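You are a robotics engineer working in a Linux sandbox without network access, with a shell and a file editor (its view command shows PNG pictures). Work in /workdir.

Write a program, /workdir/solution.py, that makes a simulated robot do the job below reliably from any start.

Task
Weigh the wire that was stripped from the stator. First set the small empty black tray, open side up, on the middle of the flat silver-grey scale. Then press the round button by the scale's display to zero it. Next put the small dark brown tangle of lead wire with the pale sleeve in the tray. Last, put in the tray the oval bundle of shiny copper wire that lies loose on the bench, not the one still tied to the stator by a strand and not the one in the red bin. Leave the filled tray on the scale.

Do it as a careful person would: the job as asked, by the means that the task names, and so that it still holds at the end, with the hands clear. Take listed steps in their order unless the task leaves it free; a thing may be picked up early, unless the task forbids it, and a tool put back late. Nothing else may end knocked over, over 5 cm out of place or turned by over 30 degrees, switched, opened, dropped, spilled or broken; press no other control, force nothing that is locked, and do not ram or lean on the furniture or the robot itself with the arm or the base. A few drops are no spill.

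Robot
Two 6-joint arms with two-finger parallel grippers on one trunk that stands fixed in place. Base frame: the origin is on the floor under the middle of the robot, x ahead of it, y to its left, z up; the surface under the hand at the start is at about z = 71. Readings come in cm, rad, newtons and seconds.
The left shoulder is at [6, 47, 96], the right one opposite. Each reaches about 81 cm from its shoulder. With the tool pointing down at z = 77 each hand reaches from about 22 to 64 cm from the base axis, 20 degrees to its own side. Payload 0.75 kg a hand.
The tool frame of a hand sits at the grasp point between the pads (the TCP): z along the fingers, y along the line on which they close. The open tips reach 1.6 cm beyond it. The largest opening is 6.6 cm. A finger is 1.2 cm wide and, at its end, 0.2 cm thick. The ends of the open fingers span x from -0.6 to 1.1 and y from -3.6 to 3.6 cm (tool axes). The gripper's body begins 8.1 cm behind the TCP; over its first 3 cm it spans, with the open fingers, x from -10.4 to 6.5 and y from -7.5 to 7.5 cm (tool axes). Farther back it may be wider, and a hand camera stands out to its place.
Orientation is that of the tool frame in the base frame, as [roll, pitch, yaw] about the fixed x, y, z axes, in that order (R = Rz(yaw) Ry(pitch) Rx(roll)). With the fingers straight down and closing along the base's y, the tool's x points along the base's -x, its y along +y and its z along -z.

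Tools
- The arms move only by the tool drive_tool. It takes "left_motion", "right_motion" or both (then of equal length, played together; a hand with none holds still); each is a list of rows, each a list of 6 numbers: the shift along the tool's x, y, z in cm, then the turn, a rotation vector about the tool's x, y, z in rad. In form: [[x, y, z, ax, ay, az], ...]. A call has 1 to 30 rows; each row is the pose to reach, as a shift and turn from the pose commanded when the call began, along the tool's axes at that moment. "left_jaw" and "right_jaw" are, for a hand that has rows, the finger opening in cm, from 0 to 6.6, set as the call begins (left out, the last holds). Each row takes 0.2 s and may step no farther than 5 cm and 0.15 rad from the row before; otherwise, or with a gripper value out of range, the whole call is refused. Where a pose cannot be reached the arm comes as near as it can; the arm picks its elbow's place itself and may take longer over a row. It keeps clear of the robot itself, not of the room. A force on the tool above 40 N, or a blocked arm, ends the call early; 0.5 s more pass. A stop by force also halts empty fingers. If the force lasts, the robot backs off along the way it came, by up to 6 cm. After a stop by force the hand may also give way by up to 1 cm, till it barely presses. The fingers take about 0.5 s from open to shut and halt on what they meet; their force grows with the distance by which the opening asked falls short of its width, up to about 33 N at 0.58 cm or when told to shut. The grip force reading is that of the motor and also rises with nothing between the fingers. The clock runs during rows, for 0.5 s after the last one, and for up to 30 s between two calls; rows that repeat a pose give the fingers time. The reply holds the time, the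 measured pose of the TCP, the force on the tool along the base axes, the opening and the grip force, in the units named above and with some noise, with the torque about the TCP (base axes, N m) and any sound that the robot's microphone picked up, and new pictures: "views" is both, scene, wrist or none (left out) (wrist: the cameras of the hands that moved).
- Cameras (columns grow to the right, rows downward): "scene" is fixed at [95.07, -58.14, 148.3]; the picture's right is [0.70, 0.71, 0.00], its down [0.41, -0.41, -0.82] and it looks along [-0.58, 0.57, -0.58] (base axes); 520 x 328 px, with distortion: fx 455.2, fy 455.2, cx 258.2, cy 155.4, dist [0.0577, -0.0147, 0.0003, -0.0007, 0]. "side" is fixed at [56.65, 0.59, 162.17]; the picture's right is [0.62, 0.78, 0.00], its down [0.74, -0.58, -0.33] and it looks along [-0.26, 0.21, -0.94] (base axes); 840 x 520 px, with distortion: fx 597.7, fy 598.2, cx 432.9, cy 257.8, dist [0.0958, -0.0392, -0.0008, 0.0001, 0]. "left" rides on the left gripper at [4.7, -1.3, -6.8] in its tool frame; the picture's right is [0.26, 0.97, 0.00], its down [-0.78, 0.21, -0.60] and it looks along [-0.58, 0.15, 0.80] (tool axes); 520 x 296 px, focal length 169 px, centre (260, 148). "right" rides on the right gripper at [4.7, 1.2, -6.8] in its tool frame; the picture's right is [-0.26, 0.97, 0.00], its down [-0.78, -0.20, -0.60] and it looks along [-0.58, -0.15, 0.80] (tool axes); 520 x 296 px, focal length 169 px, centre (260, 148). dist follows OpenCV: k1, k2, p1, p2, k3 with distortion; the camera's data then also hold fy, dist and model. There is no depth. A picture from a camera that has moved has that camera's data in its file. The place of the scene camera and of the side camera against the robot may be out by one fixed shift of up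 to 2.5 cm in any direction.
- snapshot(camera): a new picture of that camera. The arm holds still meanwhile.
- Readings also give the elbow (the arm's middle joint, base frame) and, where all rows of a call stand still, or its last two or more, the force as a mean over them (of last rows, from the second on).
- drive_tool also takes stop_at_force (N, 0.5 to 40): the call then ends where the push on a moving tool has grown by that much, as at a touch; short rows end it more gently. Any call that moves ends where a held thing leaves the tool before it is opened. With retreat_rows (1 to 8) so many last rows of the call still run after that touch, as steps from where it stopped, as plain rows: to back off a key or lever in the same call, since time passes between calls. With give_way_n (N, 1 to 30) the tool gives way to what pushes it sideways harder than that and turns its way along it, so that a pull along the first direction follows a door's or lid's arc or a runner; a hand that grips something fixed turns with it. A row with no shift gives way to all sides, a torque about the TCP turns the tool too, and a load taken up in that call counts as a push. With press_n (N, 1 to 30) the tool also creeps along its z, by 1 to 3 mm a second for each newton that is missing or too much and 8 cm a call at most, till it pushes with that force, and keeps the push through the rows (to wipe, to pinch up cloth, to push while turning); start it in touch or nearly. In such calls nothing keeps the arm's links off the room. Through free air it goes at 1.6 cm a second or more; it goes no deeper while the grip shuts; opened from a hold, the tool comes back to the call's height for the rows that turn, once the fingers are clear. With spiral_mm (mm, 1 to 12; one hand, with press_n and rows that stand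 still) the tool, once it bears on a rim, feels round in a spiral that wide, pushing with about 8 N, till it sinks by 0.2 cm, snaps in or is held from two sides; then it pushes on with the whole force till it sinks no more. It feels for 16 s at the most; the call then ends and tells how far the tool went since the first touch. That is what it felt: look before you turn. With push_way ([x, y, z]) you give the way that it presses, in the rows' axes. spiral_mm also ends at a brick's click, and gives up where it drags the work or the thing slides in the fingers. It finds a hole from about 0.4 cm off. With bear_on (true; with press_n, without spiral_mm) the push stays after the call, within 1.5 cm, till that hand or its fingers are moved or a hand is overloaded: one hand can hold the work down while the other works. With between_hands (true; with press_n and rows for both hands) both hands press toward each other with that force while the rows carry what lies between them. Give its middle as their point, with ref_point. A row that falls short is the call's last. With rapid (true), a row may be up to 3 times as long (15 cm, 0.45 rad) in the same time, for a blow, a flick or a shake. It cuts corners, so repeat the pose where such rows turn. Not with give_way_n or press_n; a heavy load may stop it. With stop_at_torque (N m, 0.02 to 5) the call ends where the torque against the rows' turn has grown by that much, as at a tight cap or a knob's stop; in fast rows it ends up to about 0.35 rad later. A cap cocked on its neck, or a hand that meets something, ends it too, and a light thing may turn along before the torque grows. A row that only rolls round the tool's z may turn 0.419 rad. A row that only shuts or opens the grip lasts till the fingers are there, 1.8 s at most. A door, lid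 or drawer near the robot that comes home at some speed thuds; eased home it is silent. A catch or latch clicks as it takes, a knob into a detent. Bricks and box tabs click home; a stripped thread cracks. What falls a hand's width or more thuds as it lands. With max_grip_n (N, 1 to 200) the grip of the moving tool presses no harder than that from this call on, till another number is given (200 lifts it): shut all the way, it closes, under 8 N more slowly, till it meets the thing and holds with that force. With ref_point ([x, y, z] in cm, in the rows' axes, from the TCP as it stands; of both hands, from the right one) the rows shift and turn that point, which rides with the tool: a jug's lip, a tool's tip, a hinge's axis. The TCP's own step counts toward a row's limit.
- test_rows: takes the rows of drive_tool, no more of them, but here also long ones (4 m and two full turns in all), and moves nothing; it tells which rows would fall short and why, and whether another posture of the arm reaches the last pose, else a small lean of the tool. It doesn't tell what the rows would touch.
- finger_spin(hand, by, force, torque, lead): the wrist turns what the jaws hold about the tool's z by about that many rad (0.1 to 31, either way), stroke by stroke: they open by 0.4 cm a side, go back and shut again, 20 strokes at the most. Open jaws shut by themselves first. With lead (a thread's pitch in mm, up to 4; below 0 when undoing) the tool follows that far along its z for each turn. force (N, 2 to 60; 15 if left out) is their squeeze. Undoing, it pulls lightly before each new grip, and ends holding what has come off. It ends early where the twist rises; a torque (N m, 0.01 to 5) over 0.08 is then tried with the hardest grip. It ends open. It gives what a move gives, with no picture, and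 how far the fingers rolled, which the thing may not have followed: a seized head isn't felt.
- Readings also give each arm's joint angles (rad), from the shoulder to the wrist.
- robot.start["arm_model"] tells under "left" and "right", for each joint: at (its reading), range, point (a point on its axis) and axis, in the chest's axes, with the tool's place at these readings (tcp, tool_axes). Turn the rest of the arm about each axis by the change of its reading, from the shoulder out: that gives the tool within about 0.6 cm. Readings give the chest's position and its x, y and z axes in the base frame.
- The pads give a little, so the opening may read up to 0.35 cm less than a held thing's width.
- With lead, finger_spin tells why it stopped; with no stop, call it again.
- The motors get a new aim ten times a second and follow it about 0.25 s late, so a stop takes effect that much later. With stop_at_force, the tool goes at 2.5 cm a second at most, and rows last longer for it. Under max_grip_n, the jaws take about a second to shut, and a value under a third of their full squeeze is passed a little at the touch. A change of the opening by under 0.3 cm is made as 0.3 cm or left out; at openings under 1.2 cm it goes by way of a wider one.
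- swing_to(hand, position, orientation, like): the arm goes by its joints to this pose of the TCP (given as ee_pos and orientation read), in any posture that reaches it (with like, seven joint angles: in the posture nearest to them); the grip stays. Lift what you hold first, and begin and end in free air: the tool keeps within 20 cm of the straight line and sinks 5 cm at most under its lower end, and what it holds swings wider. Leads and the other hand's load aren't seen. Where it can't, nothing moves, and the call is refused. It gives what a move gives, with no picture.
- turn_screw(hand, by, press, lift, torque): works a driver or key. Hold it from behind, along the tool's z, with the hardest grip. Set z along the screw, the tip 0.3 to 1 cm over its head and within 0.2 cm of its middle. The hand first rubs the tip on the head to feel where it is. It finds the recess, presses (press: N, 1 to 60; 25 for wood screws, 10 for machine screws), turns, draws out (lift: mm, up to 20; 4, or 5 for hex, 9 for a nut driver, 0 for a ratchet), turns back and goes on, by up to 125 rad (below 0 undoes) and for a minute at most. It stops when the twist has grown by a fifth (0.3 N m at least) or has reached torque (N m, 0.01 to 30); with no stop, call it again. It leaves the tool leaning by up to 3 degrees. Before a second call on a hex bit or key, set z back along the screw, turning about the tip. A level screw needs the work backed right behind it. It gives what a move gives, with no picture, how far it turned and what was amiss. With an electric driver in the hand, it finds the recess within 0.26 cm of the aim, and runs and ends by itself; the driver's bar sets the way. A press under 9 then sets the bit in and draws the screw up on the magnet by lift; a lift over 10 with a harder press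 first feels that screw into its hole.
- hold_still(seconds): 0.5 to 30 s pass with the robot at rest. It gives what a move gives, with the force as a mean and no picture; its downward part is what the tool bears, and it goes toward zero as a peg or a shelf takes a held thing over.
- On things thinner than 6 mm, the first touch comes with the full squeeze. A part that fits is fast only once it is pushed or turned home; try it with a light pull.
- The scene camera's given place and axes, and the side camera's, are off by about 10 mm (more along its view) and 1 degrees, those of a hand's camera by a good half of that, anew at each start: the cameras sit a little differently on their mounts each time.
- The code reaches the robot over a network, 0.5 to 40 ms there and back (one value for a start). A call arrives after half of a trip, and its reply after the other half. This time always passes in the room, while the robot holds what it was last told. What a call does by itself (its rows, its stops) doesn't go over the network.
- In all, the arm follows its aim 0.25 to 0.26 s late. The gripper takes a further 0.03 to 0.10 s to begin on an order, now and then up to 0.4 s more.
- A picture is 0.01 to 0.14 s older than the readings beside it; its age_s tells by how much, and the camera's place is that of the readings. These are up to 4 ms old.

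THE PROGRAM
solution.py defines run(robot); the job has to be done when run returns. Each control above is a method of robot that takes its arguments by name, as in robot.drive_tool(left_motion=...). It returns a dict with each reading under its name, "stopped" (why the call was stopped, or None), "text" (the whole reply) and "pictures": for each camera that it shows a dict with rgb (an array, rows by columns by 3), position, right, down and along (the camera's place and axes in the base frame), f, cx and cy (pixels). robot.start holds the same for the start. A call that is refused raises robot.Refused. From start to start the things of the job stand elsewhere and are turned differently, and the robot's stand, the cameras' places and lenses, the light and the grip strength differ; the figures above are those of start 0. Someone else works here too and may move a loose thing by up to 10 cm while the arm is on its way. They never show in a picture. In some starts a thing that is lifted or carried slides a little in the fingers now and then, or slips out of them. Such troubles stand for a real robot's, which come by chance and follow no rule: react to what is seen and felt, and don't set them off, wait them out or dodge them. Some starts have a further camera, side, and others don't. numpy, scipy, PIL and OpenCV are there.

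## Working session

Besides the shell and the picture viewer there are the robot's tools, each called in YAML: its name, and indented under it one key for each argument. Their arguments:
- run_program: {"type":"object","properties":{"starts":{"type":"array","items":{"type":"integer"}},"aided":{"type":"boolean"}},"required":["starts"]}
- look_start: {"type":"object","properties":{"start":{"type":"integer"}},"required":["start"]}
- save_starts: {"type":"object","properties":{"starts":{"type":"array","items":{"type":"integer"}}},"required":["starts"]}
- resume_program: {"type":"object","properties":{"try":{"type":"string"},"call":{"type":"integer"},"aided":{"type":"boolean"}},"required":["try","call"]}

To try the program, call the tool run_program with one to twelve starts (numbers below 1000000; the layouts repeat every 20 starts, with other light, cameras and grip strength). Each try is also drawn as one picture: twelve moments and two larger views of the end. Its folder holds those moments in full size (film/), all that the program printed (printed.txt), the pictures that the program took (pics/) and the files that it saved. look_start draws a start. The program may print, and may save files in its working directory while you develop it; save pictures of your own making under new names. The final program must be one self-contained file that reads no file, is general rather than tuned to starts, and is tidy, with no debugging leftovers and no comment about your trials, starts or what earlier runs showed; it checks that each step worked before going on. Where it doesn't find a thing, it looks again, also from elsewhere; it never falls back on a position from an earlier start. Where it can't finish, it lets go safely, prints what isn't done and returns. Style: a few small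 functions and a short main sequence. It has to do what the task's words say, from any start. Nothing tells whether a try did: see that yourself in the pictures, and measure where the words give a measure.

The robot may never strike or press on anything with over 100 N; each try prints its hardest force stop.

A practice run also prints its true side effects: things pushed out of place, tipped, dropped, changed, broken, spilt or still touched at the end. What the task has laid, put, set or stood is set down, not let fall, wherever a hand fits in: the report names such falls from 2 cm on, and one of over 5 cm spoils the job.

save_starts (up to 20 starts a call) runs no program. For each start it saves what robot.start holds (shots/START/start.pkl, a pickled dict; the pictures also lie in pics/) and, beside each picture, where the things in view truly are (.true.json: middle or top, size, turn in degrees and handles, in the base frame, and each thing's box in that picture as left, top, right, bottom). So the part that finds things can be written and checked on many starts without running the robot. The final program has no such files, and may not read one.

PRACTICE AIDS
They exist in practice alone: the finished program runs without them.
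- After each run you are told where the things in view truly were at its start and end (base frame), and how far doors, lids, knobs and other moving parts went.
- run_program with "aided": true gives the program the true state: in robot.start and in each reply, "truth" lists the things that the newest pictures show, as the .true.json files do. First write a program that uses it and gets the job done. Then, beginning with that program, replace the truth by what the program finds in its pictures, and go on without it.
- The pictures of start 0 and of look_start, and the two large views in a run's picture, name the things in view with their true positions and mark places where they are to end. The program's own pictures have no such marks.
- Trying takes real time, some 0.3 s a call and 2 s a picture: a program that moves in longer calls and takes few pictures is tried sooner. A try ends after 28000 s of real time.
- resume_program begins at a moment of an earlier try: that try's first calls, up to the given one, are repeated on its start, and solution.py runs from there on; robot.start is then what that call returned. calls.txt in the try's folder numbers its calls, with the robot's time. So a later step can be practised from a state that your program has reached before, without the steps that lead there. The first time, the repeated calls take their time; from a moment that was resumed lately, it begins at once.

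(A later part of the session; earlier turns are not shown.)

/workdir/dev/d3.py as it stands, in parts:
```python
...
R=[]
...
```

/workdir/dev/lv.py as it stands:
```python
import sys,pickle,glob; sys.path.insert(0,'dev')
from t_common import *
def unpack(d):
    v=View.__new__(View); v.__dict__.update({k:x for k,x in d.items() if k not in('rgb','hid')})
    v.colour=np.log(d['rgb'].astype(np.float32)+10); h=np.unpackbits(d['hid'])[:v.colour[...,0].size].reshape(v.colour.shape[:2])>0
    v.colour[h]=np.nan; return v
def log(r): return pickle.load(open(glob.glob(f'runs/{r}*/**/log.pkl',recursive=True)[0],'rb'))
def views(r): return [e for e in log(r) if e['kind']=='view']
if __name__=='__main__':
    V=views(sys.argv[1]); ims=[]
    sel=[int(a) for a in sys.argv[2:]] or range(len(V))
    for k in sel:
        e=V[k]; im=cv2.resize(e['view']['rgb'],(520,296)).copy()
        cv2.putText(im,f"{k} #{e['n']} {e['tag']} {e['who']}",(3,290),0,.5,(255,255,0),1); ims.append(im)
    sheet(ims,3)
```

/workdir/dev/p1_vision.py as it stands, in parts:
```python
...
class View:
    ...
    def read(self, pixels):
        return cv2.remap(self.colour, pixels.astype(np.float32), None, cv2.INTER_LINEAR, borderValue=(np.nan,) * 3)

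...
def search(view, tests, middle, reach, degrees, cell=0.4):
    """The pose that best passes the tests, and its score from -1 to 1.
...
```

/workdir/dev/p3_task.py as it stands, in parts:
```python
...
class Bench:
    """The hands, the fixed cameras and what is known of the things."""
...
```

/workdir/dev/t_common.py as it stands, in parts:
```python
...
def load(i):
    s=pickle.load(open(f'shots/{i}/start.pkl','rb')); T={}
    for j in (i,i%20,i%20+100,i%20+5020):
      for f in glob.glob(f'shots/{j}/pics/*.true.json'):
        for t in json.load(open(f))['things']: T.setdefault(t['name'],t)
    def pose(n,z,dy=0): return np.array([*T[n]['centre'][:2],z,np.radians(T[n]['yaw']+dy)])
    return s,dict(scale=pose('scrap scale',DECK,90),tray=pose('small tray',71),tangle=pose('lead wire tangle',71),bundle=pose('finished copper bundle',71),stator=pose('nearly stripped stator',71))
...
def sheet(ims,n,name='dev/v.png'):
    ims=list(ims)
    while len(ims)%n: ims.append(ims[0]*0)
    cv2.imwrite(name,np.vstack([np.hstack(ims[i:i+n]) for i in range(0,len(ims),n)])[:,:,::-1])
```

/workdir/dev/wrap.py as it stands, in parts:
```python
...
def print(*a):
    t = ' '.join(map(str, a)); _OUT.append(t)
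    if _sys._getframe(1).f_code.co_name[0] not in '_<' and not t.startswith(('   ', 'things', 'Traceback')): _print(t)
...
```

View /workdir/dev/v.png

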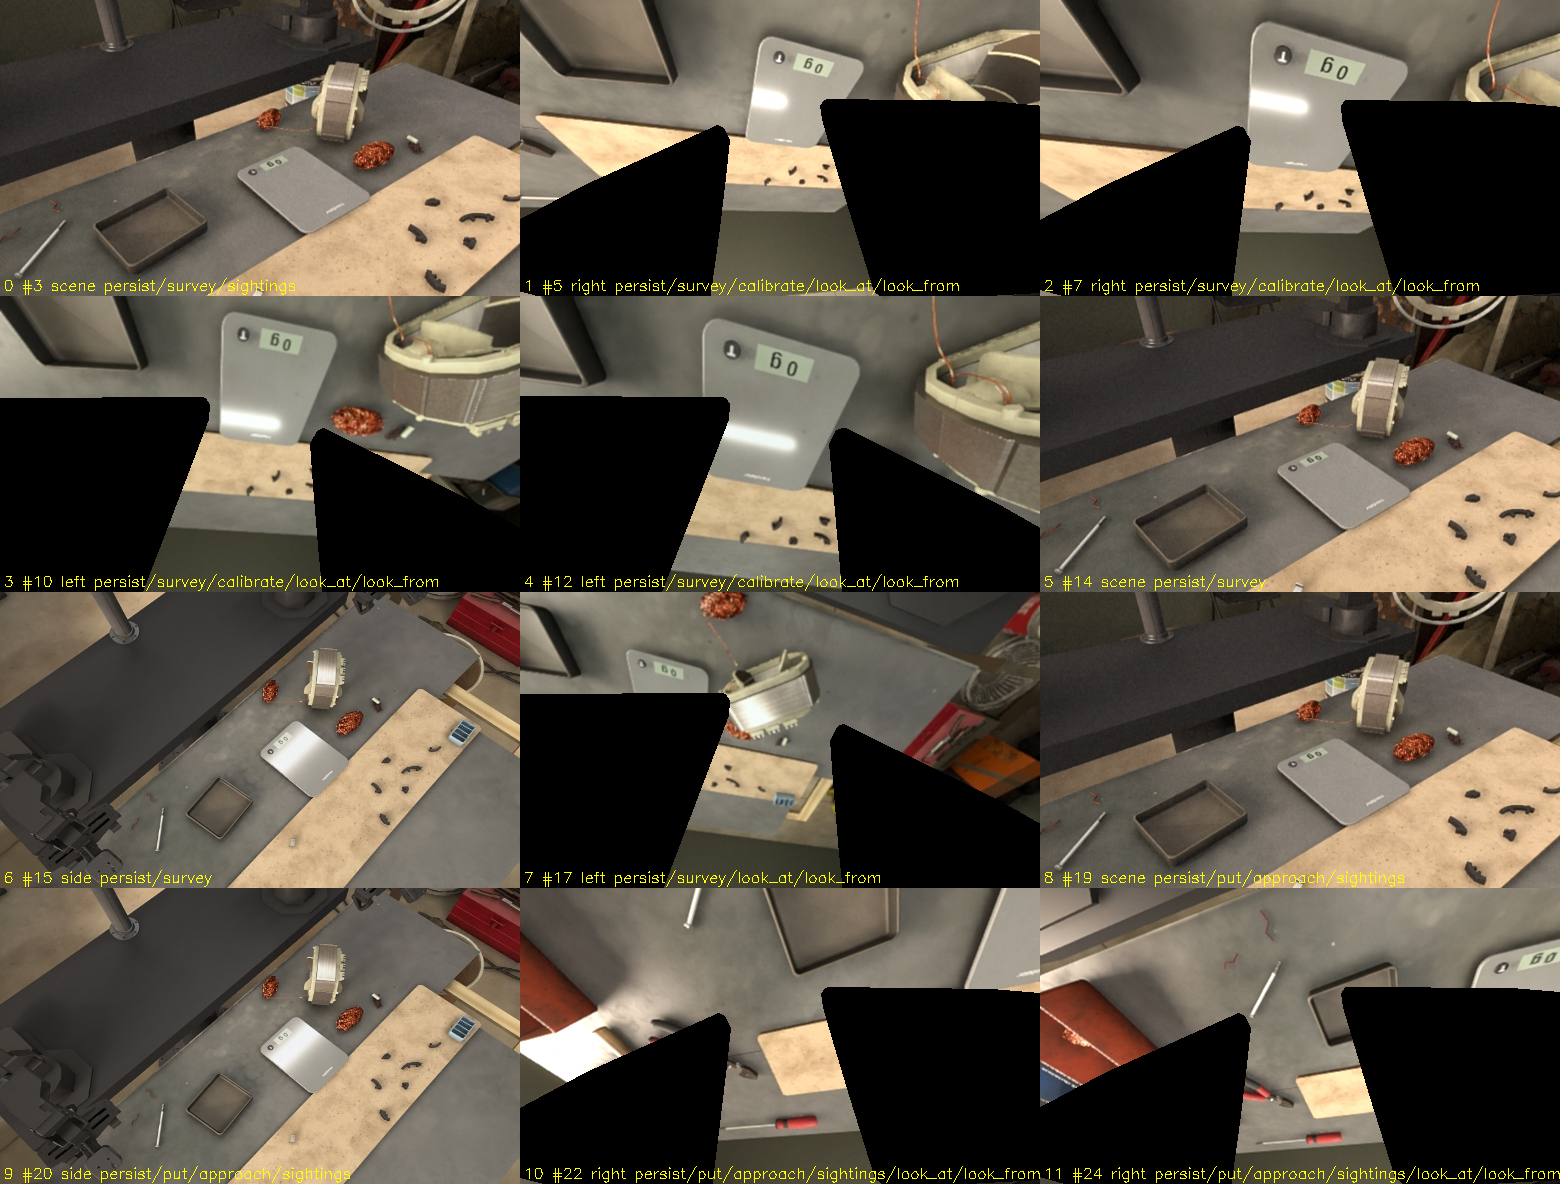

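```bash
cd /workdir; sed -n '/^find tray persist.survey/p;/^plan tray/,/^plan tangle/p' runs/023_start2001/out.txt | sed 's/persist.//' | cut -c1-190 | head -24; echo; sed -n '/^plan bundle/,$p' runs/023_start2011/out.txt | sed 's/persist.//' | cut -c1-190; python - <<'E'
import sys; sys.path.insert(0,'dev')
from lv import *
V=views('023_start2011'); W=views('023_start2001')
ims=[]
for e in W[7:10]+V[-6:]:
    im=cv2.resize(e['view']['rgb'],(520,296)).copy(); cv2.putText(im,f"#{e['n']} {e['tag']} {e['who']}",(3,290),0,.5,(255,255,0),1); ims.append(im)
sheet(ims,3)
E
```

```text
find tray survey [ 40.12 -12.65  71.   170.76]
plan tray left pick [41.32 -6.45 73.54] z [ 0.47 -0.08 -0.88] x [-0.87  0.14 -0.48] place [54.62  7.69 75.34] z [ 0.   -0.48 -0.88] x [-0.01  0.88 -0.48]
#18 t37 l put/approach/close_look/look_at/look_from/travel 16 to [ 28.06 -10.69  87.11] err [ 0.04  0.17 -0.46] deg [ 0.7 -0.4  0. ] F [-6.3 28.9 -0.8] gap 6.6
find tray put/approach/close_look [ 41.09 -13.57  71.   168.87]
#20 grip 3.6 -> 3.6 0.0
#21 t41 l put/carry/travel 6 to [40.14 -6.96 77.92] err [-0.21 -0.31 -0.03] deg [-0.   0.5 -0.2] F [-13.1  23.3   5.8] gap 3.6
#22 t43 l put/carry/take/touch 9 to [42.49 -7.42 73.54] err [ 0.32 -0.66  2.34] deg [-1.8 -1.2 -0.1] F [-8.9 17.2  6.1] gap 3.6
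#23 grip 4.8 -> 4.8 0.1
#24 t47 l put/carry/let_go/move 6 to [42.88 -8.17 83.01] err [-0.06  0.2  -0.75] deg [ 0.4  0.4 -0.2] F [-2.2  5.1 -8. ] gap 4.8
Trouble with 'set the tray on the scale': the fingers met something on their way round the tray
plan tray right pick [ 48.67 -15.54  73.54] z [ 0.09  0.47 -0.88] x [-0.17 -0.86 -0.48] place [48.55  0.52 75.34] z [ 0.48  0.   -0.88] x [-0.88 -0.01 -0.48]
#25 t54 l put/approach/close_look/look_at/look_from/park/travel 21 to [ 33.67  44.59 102.11] err [-0.44  0.14  0.05] deg [-2.1 -0.8  0.2] F [ 0.2 -1.9 -9.7] gap 4.8
#26 t58 r put/approach/close_look/look_at/look_from/travel 17 to [ 40.88 -17.25  91.  ] err [ 0.03 -0.2  -0.59] deg [-1.3  0.3 -0.2] F [-13.3 -12.8  -2.6] gap 6.6
find tray put/approach/close_look [ 41.7  -13.64  71.   169.7 ]
#28 grip 3.6 -> 3.6 0.0
#29 t62 r put/carry/travel 7 to [ 48.5  -17.12  77.92] err [-0.09  0.29  0.16] deg [0.3 0.2 0.1] F [2.1 2.  4.4] gap 3.6
#30 t65 r put/carry/take/touch 9 to [ 48.92 -14.76  73.54] err [ 0.01 -0.08 -0.14] deg [ 0.2 -0.1  0.1] F [-13.9  -7.7   7.9] gap 3.6
#31 t66 r put/carry/take/touch 1 to [ 48.92 -14.76  73.69] err [-0.11 -0.13 -0.31] deg [0.1 0.3 0. ] F [10.   5.4 -8.8] gap 3.6
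#32 grip 0.0 -> 0.36 26.5
#33 t69 r put/carry/move 5 to [ 48.92 -14.76  79.25] err [-0.07 -0.17 -0.75] deg [-0.4  0.3  0.3] F [ 12.7   6.1 -11.4] gap 0.36
#34 t74 r put/carry/set_down/travel 18 to [48.55  0.52 78.25] err [ 0.23 -0.26  0.24] deg [-0.7 -0.5  0. ] F [-18.5 -27.6   2.3] gap 0.36
#35 t75 r put/carry/set_down/move 1 to [48.55  0.52 78.25] err [0.06 0.32 0.04] deg [ 0.7 -0.1 -0.2] F [-1.3 -3.9  1.9] gap 0.36
#36 t76 r put/carry/set_down/move 1 to [48.55  0.52 78.25] err [-0.06 -0.1  -0.19] deg [-0.5  0.3 -0.1] F [14.9 22.4 -7.1] gap 0.36
#37 t78 r put/carry/set_down/touch 5 to [48.55  0.52 75.15] err [ 0.03 -0.04  0.26] deg [-0.  0. -0.] F [-18.  -24.9   5. ] gap 0.36

plan bundle left pick [42.02 25.3  73.22] z [-0.28  0.15 -0.95] x [-0.35  0.9   0.24] place [41.57  6.7  75.4 ] z [ 0.19 -0.25 -0.95] x [-0.06 -0.97  0.24]
#61 t114 l put/approach/close_look/look_at/look_from/travel 7 to [41.1  27.48 84.  ] err [-0.23 -0.5   0.1 ] deg [-0.6  0.2  0.3] F [ 4.3 -3.3  7.2] gap 6.6
find bundle put/approach/close_look [ 42.15  25.72  71.   112.82]
#63 grip 6.6 -> 6.6 0.1
#64 t117 l put/carry/travel 7 to [43.6  24.6  77.97] err [0.13 0.27 0.12] deg [-0.4 -0.2 -0.1] F [-11.6   6.1   4.3] gap 6.6
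#65 t120 l put/carry/take/touch 9 to [42.23 25.36 73.22] err [0.21 0.07 0.12] deg [0.1 0.1 0.3] F [10.4 -3.4  7.8] gap 6.6
#66 t121 l put/carry/take/touch 1 to [42.23 25.36 73.64] err [ 0.12  0.09 -0.27] deg [0.4 0.2 0.2] F [18.9 -9.9 -9.2] gap 6.6
#67 grip 0.0 -> 5.03 23.1
#68 t125 l put/carry/move 7 to [42.23 25.36 81.3 ] err [-0.2   0.21 -0.75] deg [0.8 0.9 0.2] F [ -1.7   1.7 -10.7] gap 5.03
#70 t133 l put/carry/set_down/travel 34 to [41.57  6.7  80.3 ] err [0.17 0.15 0.02] deg [ 0.7 -0.5 -0.5] F [ 16.7 -15.2  -7.5] gap 5.03
#71 t136 l put/carry/set_down/touch 8 to [41.57  6.7  75.48] err [ 0.05 -0.28  0.64] deg [-0.4 -0.5  0.2] F [ 0.1 -0.2  4.4] gap 5.03
#72 grip 6.23 -> 6.22 0.0
#73 t140 l put/carry/let_go/move 7 to [41.61  6.36 83.09] err [ 0.   -0.12  0.35] deg [-0.2 -0.3  0.1] F [ 1.4 -1.  -9.3] gap 6.22
#74 t143 l put/inspect/look_at/look_from/travel 14 to [33.63  3.91 95.8 ] err [0.05 0.06 0.32] deg [ 0.  -0.5 -0. ] F [-15.9  22.2  -6.5] gap 6.22
find scale put/inspect [ 37.84   7.34  72.8  357.94]
find tray put/inspect [40.39  7.95 72.8  87.84]
find tangle put/inspect [ 36.94  11.05  73.18 126.6 ]
find bundle put/inspect None
Trouble with 'put the bundle in the tray': the bundle isn't seen at its place
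plan bundle left pick [41.59  6.46 75.5 ] z [ 0.  0. -1.] x [-0.01 -1.    0.  ] place [41.92  6.19 75.5 ] z [ 0.  0. -1.] x [-0.73 -0.68  0.  ]
#76 t147 l put/approach/close_look/look_at/look_from/travel 13 to [41.57  4.04 86.18] err [-0.19 -0.23 -0.07] deg [-0.4  0.1 -0.2] F [-18.4  18.8   0.2] gap 6.22
find bundle put/approach/close_look [41.43  5.88 73.18 86.25]
#78 t152 l park/travel 20 to [ 30.21  44.25 101.94] err [-0.   -0.04  0.33] deg [-1.  -0.7  0.3] F [ 7.1 -2.6 -3.4] gap 6.22
Done.
things {'bench': array([ 0.,  0., 71.,  0.]), 'plinth': array([-2.77, -0.39, 71.  ,  0.  ]), 'scale': array([37.89,  7.42, 72.8 , -0.54]), 'stator': array([ 26.2,  27.6,  71. , 120. ]), 'tra
```

View /workdir/dev/v.png

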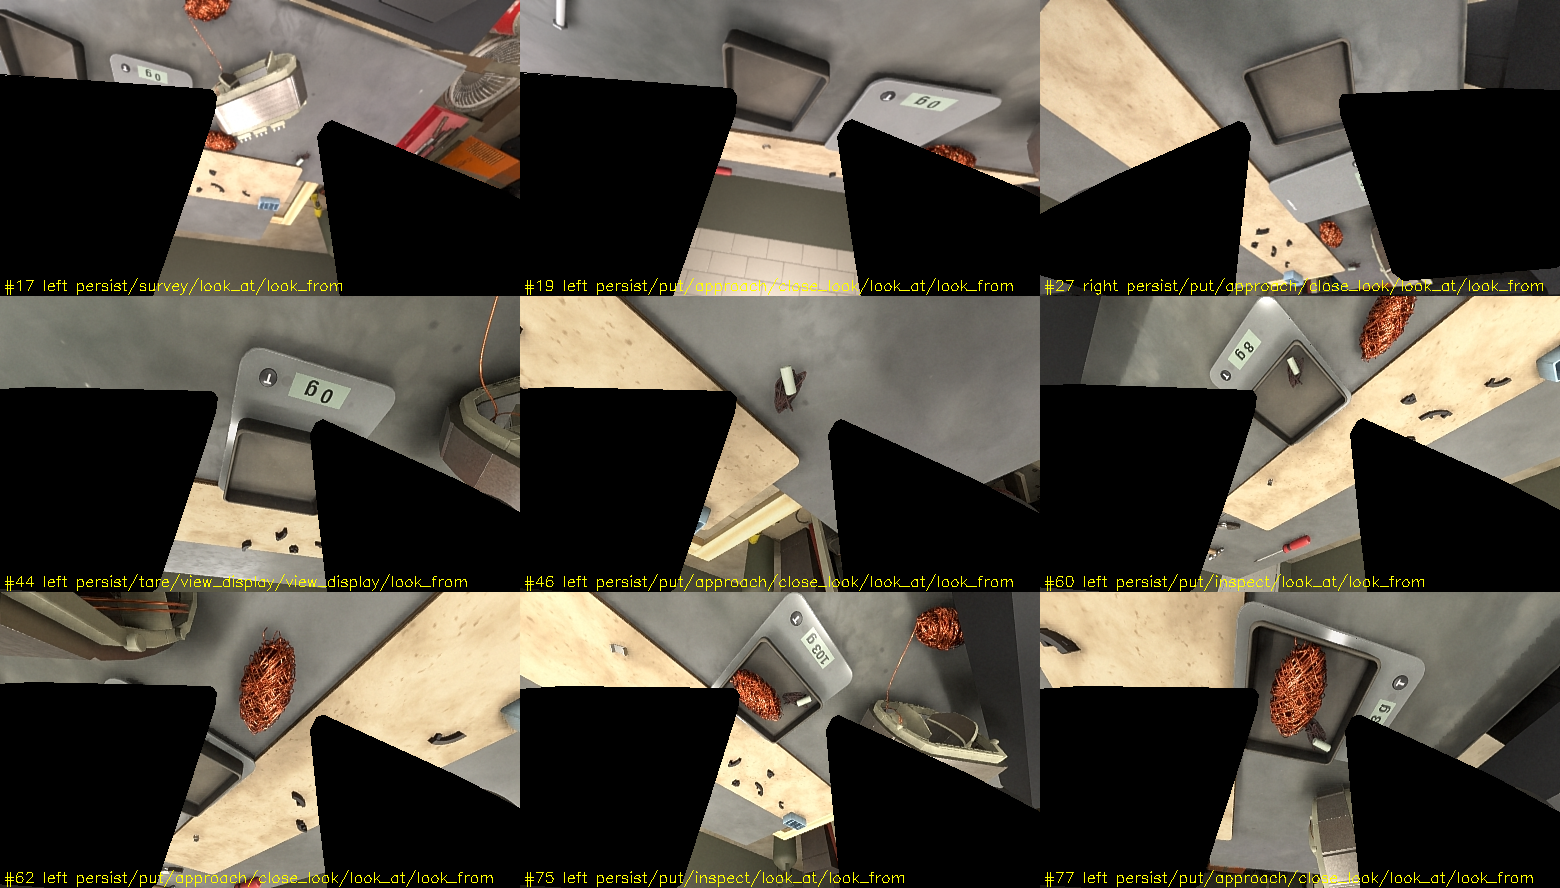

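```bash
cd /workdir; cat > dev/n2.py <<'E'
import sys,glob,pickle,re; sys.path.insert(0,'dev')
from t_common import load
import numpy as np
np.set_printoptions(precision=2,suppress=True,linewidth=200)
exec(''.join(open(f'dev/{p}.py').read() for p in('p1_vision','p2_motion','p3_task')))
class Rb:
    def __init__(s,st): s.start=st
s,T=load(0); b=Bench(Rb(s)); H={h.side:h for h in b.hands}
rows=[]
for d in sorted(glob.glob('runs/01[3-9]_*')+glob.glob('runs/02[3-9]_*')):
    try: L=pickle.load(open(d+'/log.pkl','rb')); O=open(d+'/out.txt').read().split('\n')
    except OSError: continue
    C={e['n']:e for e in L if e['kind']=='call'}
    for l in O:
        w=l.split()
        if l.startswith('#') and len(w)>3 and w[3].endswith(('touch','set_down/travel','carry/travel')) and 'tare' not in l:
            n=int(w[0][1:]); side={'l':'left','r':'right'}[w[2]]; r=C[n]['reply']
            p=np.array(r[side+'_ee_pos']); R=Rotation.from_euler('xyz',r[side+'_orientation']).as_matrix()
            e=np.array([float(x) for x in re.search(r'err \[([^]]*)',l).group(1).split()])
            rows.append((np.linalg.norm(p-20*R[:,2]-H[side].shoulder),r[side+'_joint angles'][3],np.linalg.norm(e),np.linalg.norm(r[side+'_force']),d[5:],n,w[3].split('/')[-2:],e,r[side+'_joint angles']))
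rows.sort(key=lambda r:-r[0])
for r in rows[:40]: print('%.1f elbow %.2f err %.2f F %.0f'%r[:4],*r[4:8])
A=np.array([r[:4] for r in rows])
for lo in range(40,62,2):
    m=(A[:,0]>lo)&(A[:,0]<=lo+2)
    if m.any(): print(lo,m.sum(),A[m].mean(0),A[m].max(0))
print([r for r in rows if r[4]=='023_start2001' and r[5]==22]); print(H['left'].limits)
E
python dev/n2.py; python - <<'E'
import pickle
L=pickle.load(open('runs/023_start2001/log.pkl','rb'))
print([e for e in L if e['kind']=='call' and e['n']==22][0]['reply']['text'][:700])
E
```

```text
58.7 elbow 0.70 err 0.31 F 4 013_start519 26 ['set_down', 'travel'] [ 0.19  0.01 -0.24]
58.5 elbow 0.72 err 1.53 F 6 013_start519 29 ['set_down', 'touch'] [0.25 0.59 1.39]
58.4 elbow 0.73 err 0.30 F 36 023_start2002 28 ['set_down', 'travel'] [-0.01 -0.12 -0.27]
58.3 elbow 0.75 err 0.29 F 27 019_start9 73 ['set_down', 'travel'] [0.1  0.17 0.21]
58.3 elbow 0.75 err 0.32 F 23 023_start2000 23 ['take', 'touch'] [-0.03  0.17 -0.27]
58.3 elbow 0.75 err 0.13 F 29 016_start1030 70 ['carry', 'travel'] [ 0.11  0.07 -0.03]
58.3 elbow 0.75 err 0.31 F 34 016_start1015 72 ['set_down', 'travel'] [0.13 0.17 0.23]
58.2 elbow 0.75 err 0.32 F 13 023_start2000 22 ['take', 'touch'] [ 0.11 -0.12  0.27]
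58.2 elbow 0.75 err 0.33 F 29 019_start9 74 ['set_down', 'touch'] [ 0.01 -0.08  0.32]
58.2 elbow 0.76 err 0.36 F 33 023_start2000 21 ['carry', 'travel'] [-0.21 -0.23 -0.18]
58.2 elbow 0.76 err 0.47 F 34 016_start1017 73 ['set_down', 'travel'] [0.35 0.22 0.23]
58.2 elbow 0.76 err 0.19 F 27 015_start1003 26 ['set_down', 'travel'] [-0.12  0.08 -0.12]
58.2 elbow 0.76 err 0.13 F 14 023_start2002 29 ['set_down', 'touch'] [-0.04 -0.01  0.12]
58.2 elbow 0.76 err 2.45 F 20 023_start2001 22 ['take', 'touch'] [ 0.32 -0.66  2.34]
58.2 elbow 0.76 err 0.19 F 30 015_start1003 27 ['set_down', 'touch'] [-0.1  -0.09 -0.14]
58.1 elbow 0.77 err 0.44 F 34 019_start17 75 ['set_down', 'travel'] [ 0.11 -0.02  0.43]
58.1 elbow 0.77 err 0.34 F 34 015_start1001 26 ['set_down', 'travel'] [-0.15  0.16  0.26]
58.1 elbow 0.77 err 1.56 F 29 016_start1018 72 ['set_down', 'touch'] [ 0.28 -0.43  1.47]
58.1 elbow 0.77 err 0.44 F 28 019_start1003 27 ['set_down', 'travel'] [-0.16 -0.14 -0.39]
58.1 elbow 0.77 err 0.88 F 8 015_start1009 50 ['set_down', 'travel'] [0.34 0.08 0.81]
58.1 elbow 0.77 err 0.37 F 34 016_start1014 70 ['set_down', 'travel'] [0.24 0.09 0.27]
58.1 elbow 0.77 err 0.76 F 26 016_start1018 70 ['set_down', 'travel'] [0.36 0.07 0.66]
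58.1 elbow 0.77 err 0.69 F 30 013_start498 68 ['set_down', 'travel'] [0.43 0.02 0.54]
58.1 elbow 0.77 err 0.08 F 17 019_start1003 29 ['set_down', 'touch'] [-0.05 -0.02 -0.06]
58.1 elbow 0.77 err 0.38 F 9 014_start691 28 ['set_down', 'touch'] [0.03 0.21 0.31]
58.1 elbow 0.77 err 0.33 F 36 023_start2011 27 ['set_down', 'travel'] [ 0.21 -0.04  0.25]
58.1 elbow 0.78 err 0.26 F 31 023_start2001 37 ['set_down', 'touch'] [ 0.03 -0.04  0.26]
58.1 elbow 0.78 err 0.85 F 29 015_start1010 53 ['set_down', 'travel'] [ 0.7   0.38 -0.31]
58.0 elbow 0.78 err 0.30 F 10 023_start2011 29 ['set_down', 'touch'] [0.16 0.15 0.21]
58.0 elbow 0.78 err 0.48 F 35 014_start691 26 ['set_down', 'travel'] [ 0.29 -0.17  0.34]
58.0 elbow 0.78 err 0.42 F 33 023_start2001 34 ['set_down', 'travel'] [ 0.23 -0.26  0.24]
58.0 elbow 0.78 err 1.23 F 22 015_start1011 43 ['set_down', 'touch'] [0.28 0.33 1.15]
58.0 elbow 0.78 err 0.77 F 29 015_start1001 29 ['set_down', 'touch'] [0.16 0.1  0.75]
58.0 elbow 0.78 err 1.03 F 29 023_start2009 32 ['set_down', 'touch'] [0.18 0.34 0.96]
58.0 elbow 0.78 err 0.21 F 5 016_start1017 75 ['set_down', 'touch'] [-0.05 -0.09  0.18]
58.0 elbow 0.79 err 0.56 F 6 014_start649 29 ['set_down', 'touch'] [0.26 0.3  0.39]
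58.0 elbow 0.78 err 0.34 F 27 015_start1009 52 ['set_down', 'touch'] [0.03 0.07 0.33]
58.0 elbow 0.78 err 0.40 F 32 023_start2009 28 ['set_down', 'travel'] [ 0.25 -0.24 -0.19]
58.0 elbow 0.78 err 0.28 F 33 013_start541 26 ['set_down', 'travel'] [-0.16  0.03  0.23]
58.0 elbow 0.79 err 0.71 F 30 013_start562 54 ['set_down', 'travel'] [ 0.12  0.44 -0.55]
40 27 [41.06  1.85  0.32 14.64] [41.78  1.89  1.41 20.15]
42 38 [42.9   1.76  0.3  14.05] [43.71  1.8   2.4  31.76]
44 41 [44.87  1.67  0.25 12.92] [45.97  1.71  0.55 21.77]
46 35 [46.72  1.58  0.31 14.4 ] [47.98  1.61  0.81 23.41]
48 38 [48.9   1.46  0.34 14.88] [49.99  1.5   0.7  23.79]
50 81 [50.94  1.34  0.43 16.41] [51.97  1.4   0.95 26.49]
52 95 [53.09  1.2   0.47 17.32] [53.93  1.27  1.78 27.42]
54 104 [55.07  1.05  0.5  17.71] [56.    1.13  1.34 31.66]
56 184 [57.14  0.87  0.57 21.44] [57.98  0.98  3.61 35.62]
58 35 [58.17  0.76  0.56 24.82] [58.71  0.78  2.45 36.49]
[(np.float64(58.18135757556), 0.759, np.float64(2.45226425982193), np.float64(20.304186760370385), '023_start2001', 22, ['take', 'touch'], array([ 0.32, -0.66,  2.34]), [1.094, 1.148, 0.0, 0.759, -0.459, 0.887, 1.131])]
[[-2.97  2.97]
 [-1.74  1.14]
 [ 0.3   3.03]
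 [-2.97  2.97]
 [ 0.3   2.12]
 [-2.97  2.97]]
time_s: 43.4
left_ee_pos: [42.16, -8.03, 75.77]
left_orientation: [-3.053, 0.522, 2.974]
left_force: [-8.9, 17.2, 6.1]
left_torque: [0.19, 0.13, 0.11]
left_finger_gap: 3.6
left_grasp_force: 0.0
left_joint angles: [1.094, 1.148, 0.0, 0.759, -0.459, 0.887, 1.131]
left_elbow: [19.71, 20.49, 102.9]
right_ee_pos: [33.04, -44.78, 102.14]
right_orientation: [3.119, -0.019, 3.136]
right_force: [3.8, 0.3, -1.5]
right_torque: [0.02, -0.01, -0.06]
right_finger_gap: 6.6
right_grasp_force: 0.0
right_joint angles: [0.063, -0.267, 0.0, 1.986, 0.024, 1.443, 0.065]
right_elbow: [3.8, -47.1, 126.49]
left joints allow a turn about the tool's z of: [4.189, -1.92]
chest position: [0.01, -0.01, 96.0]
chest axes: 
```

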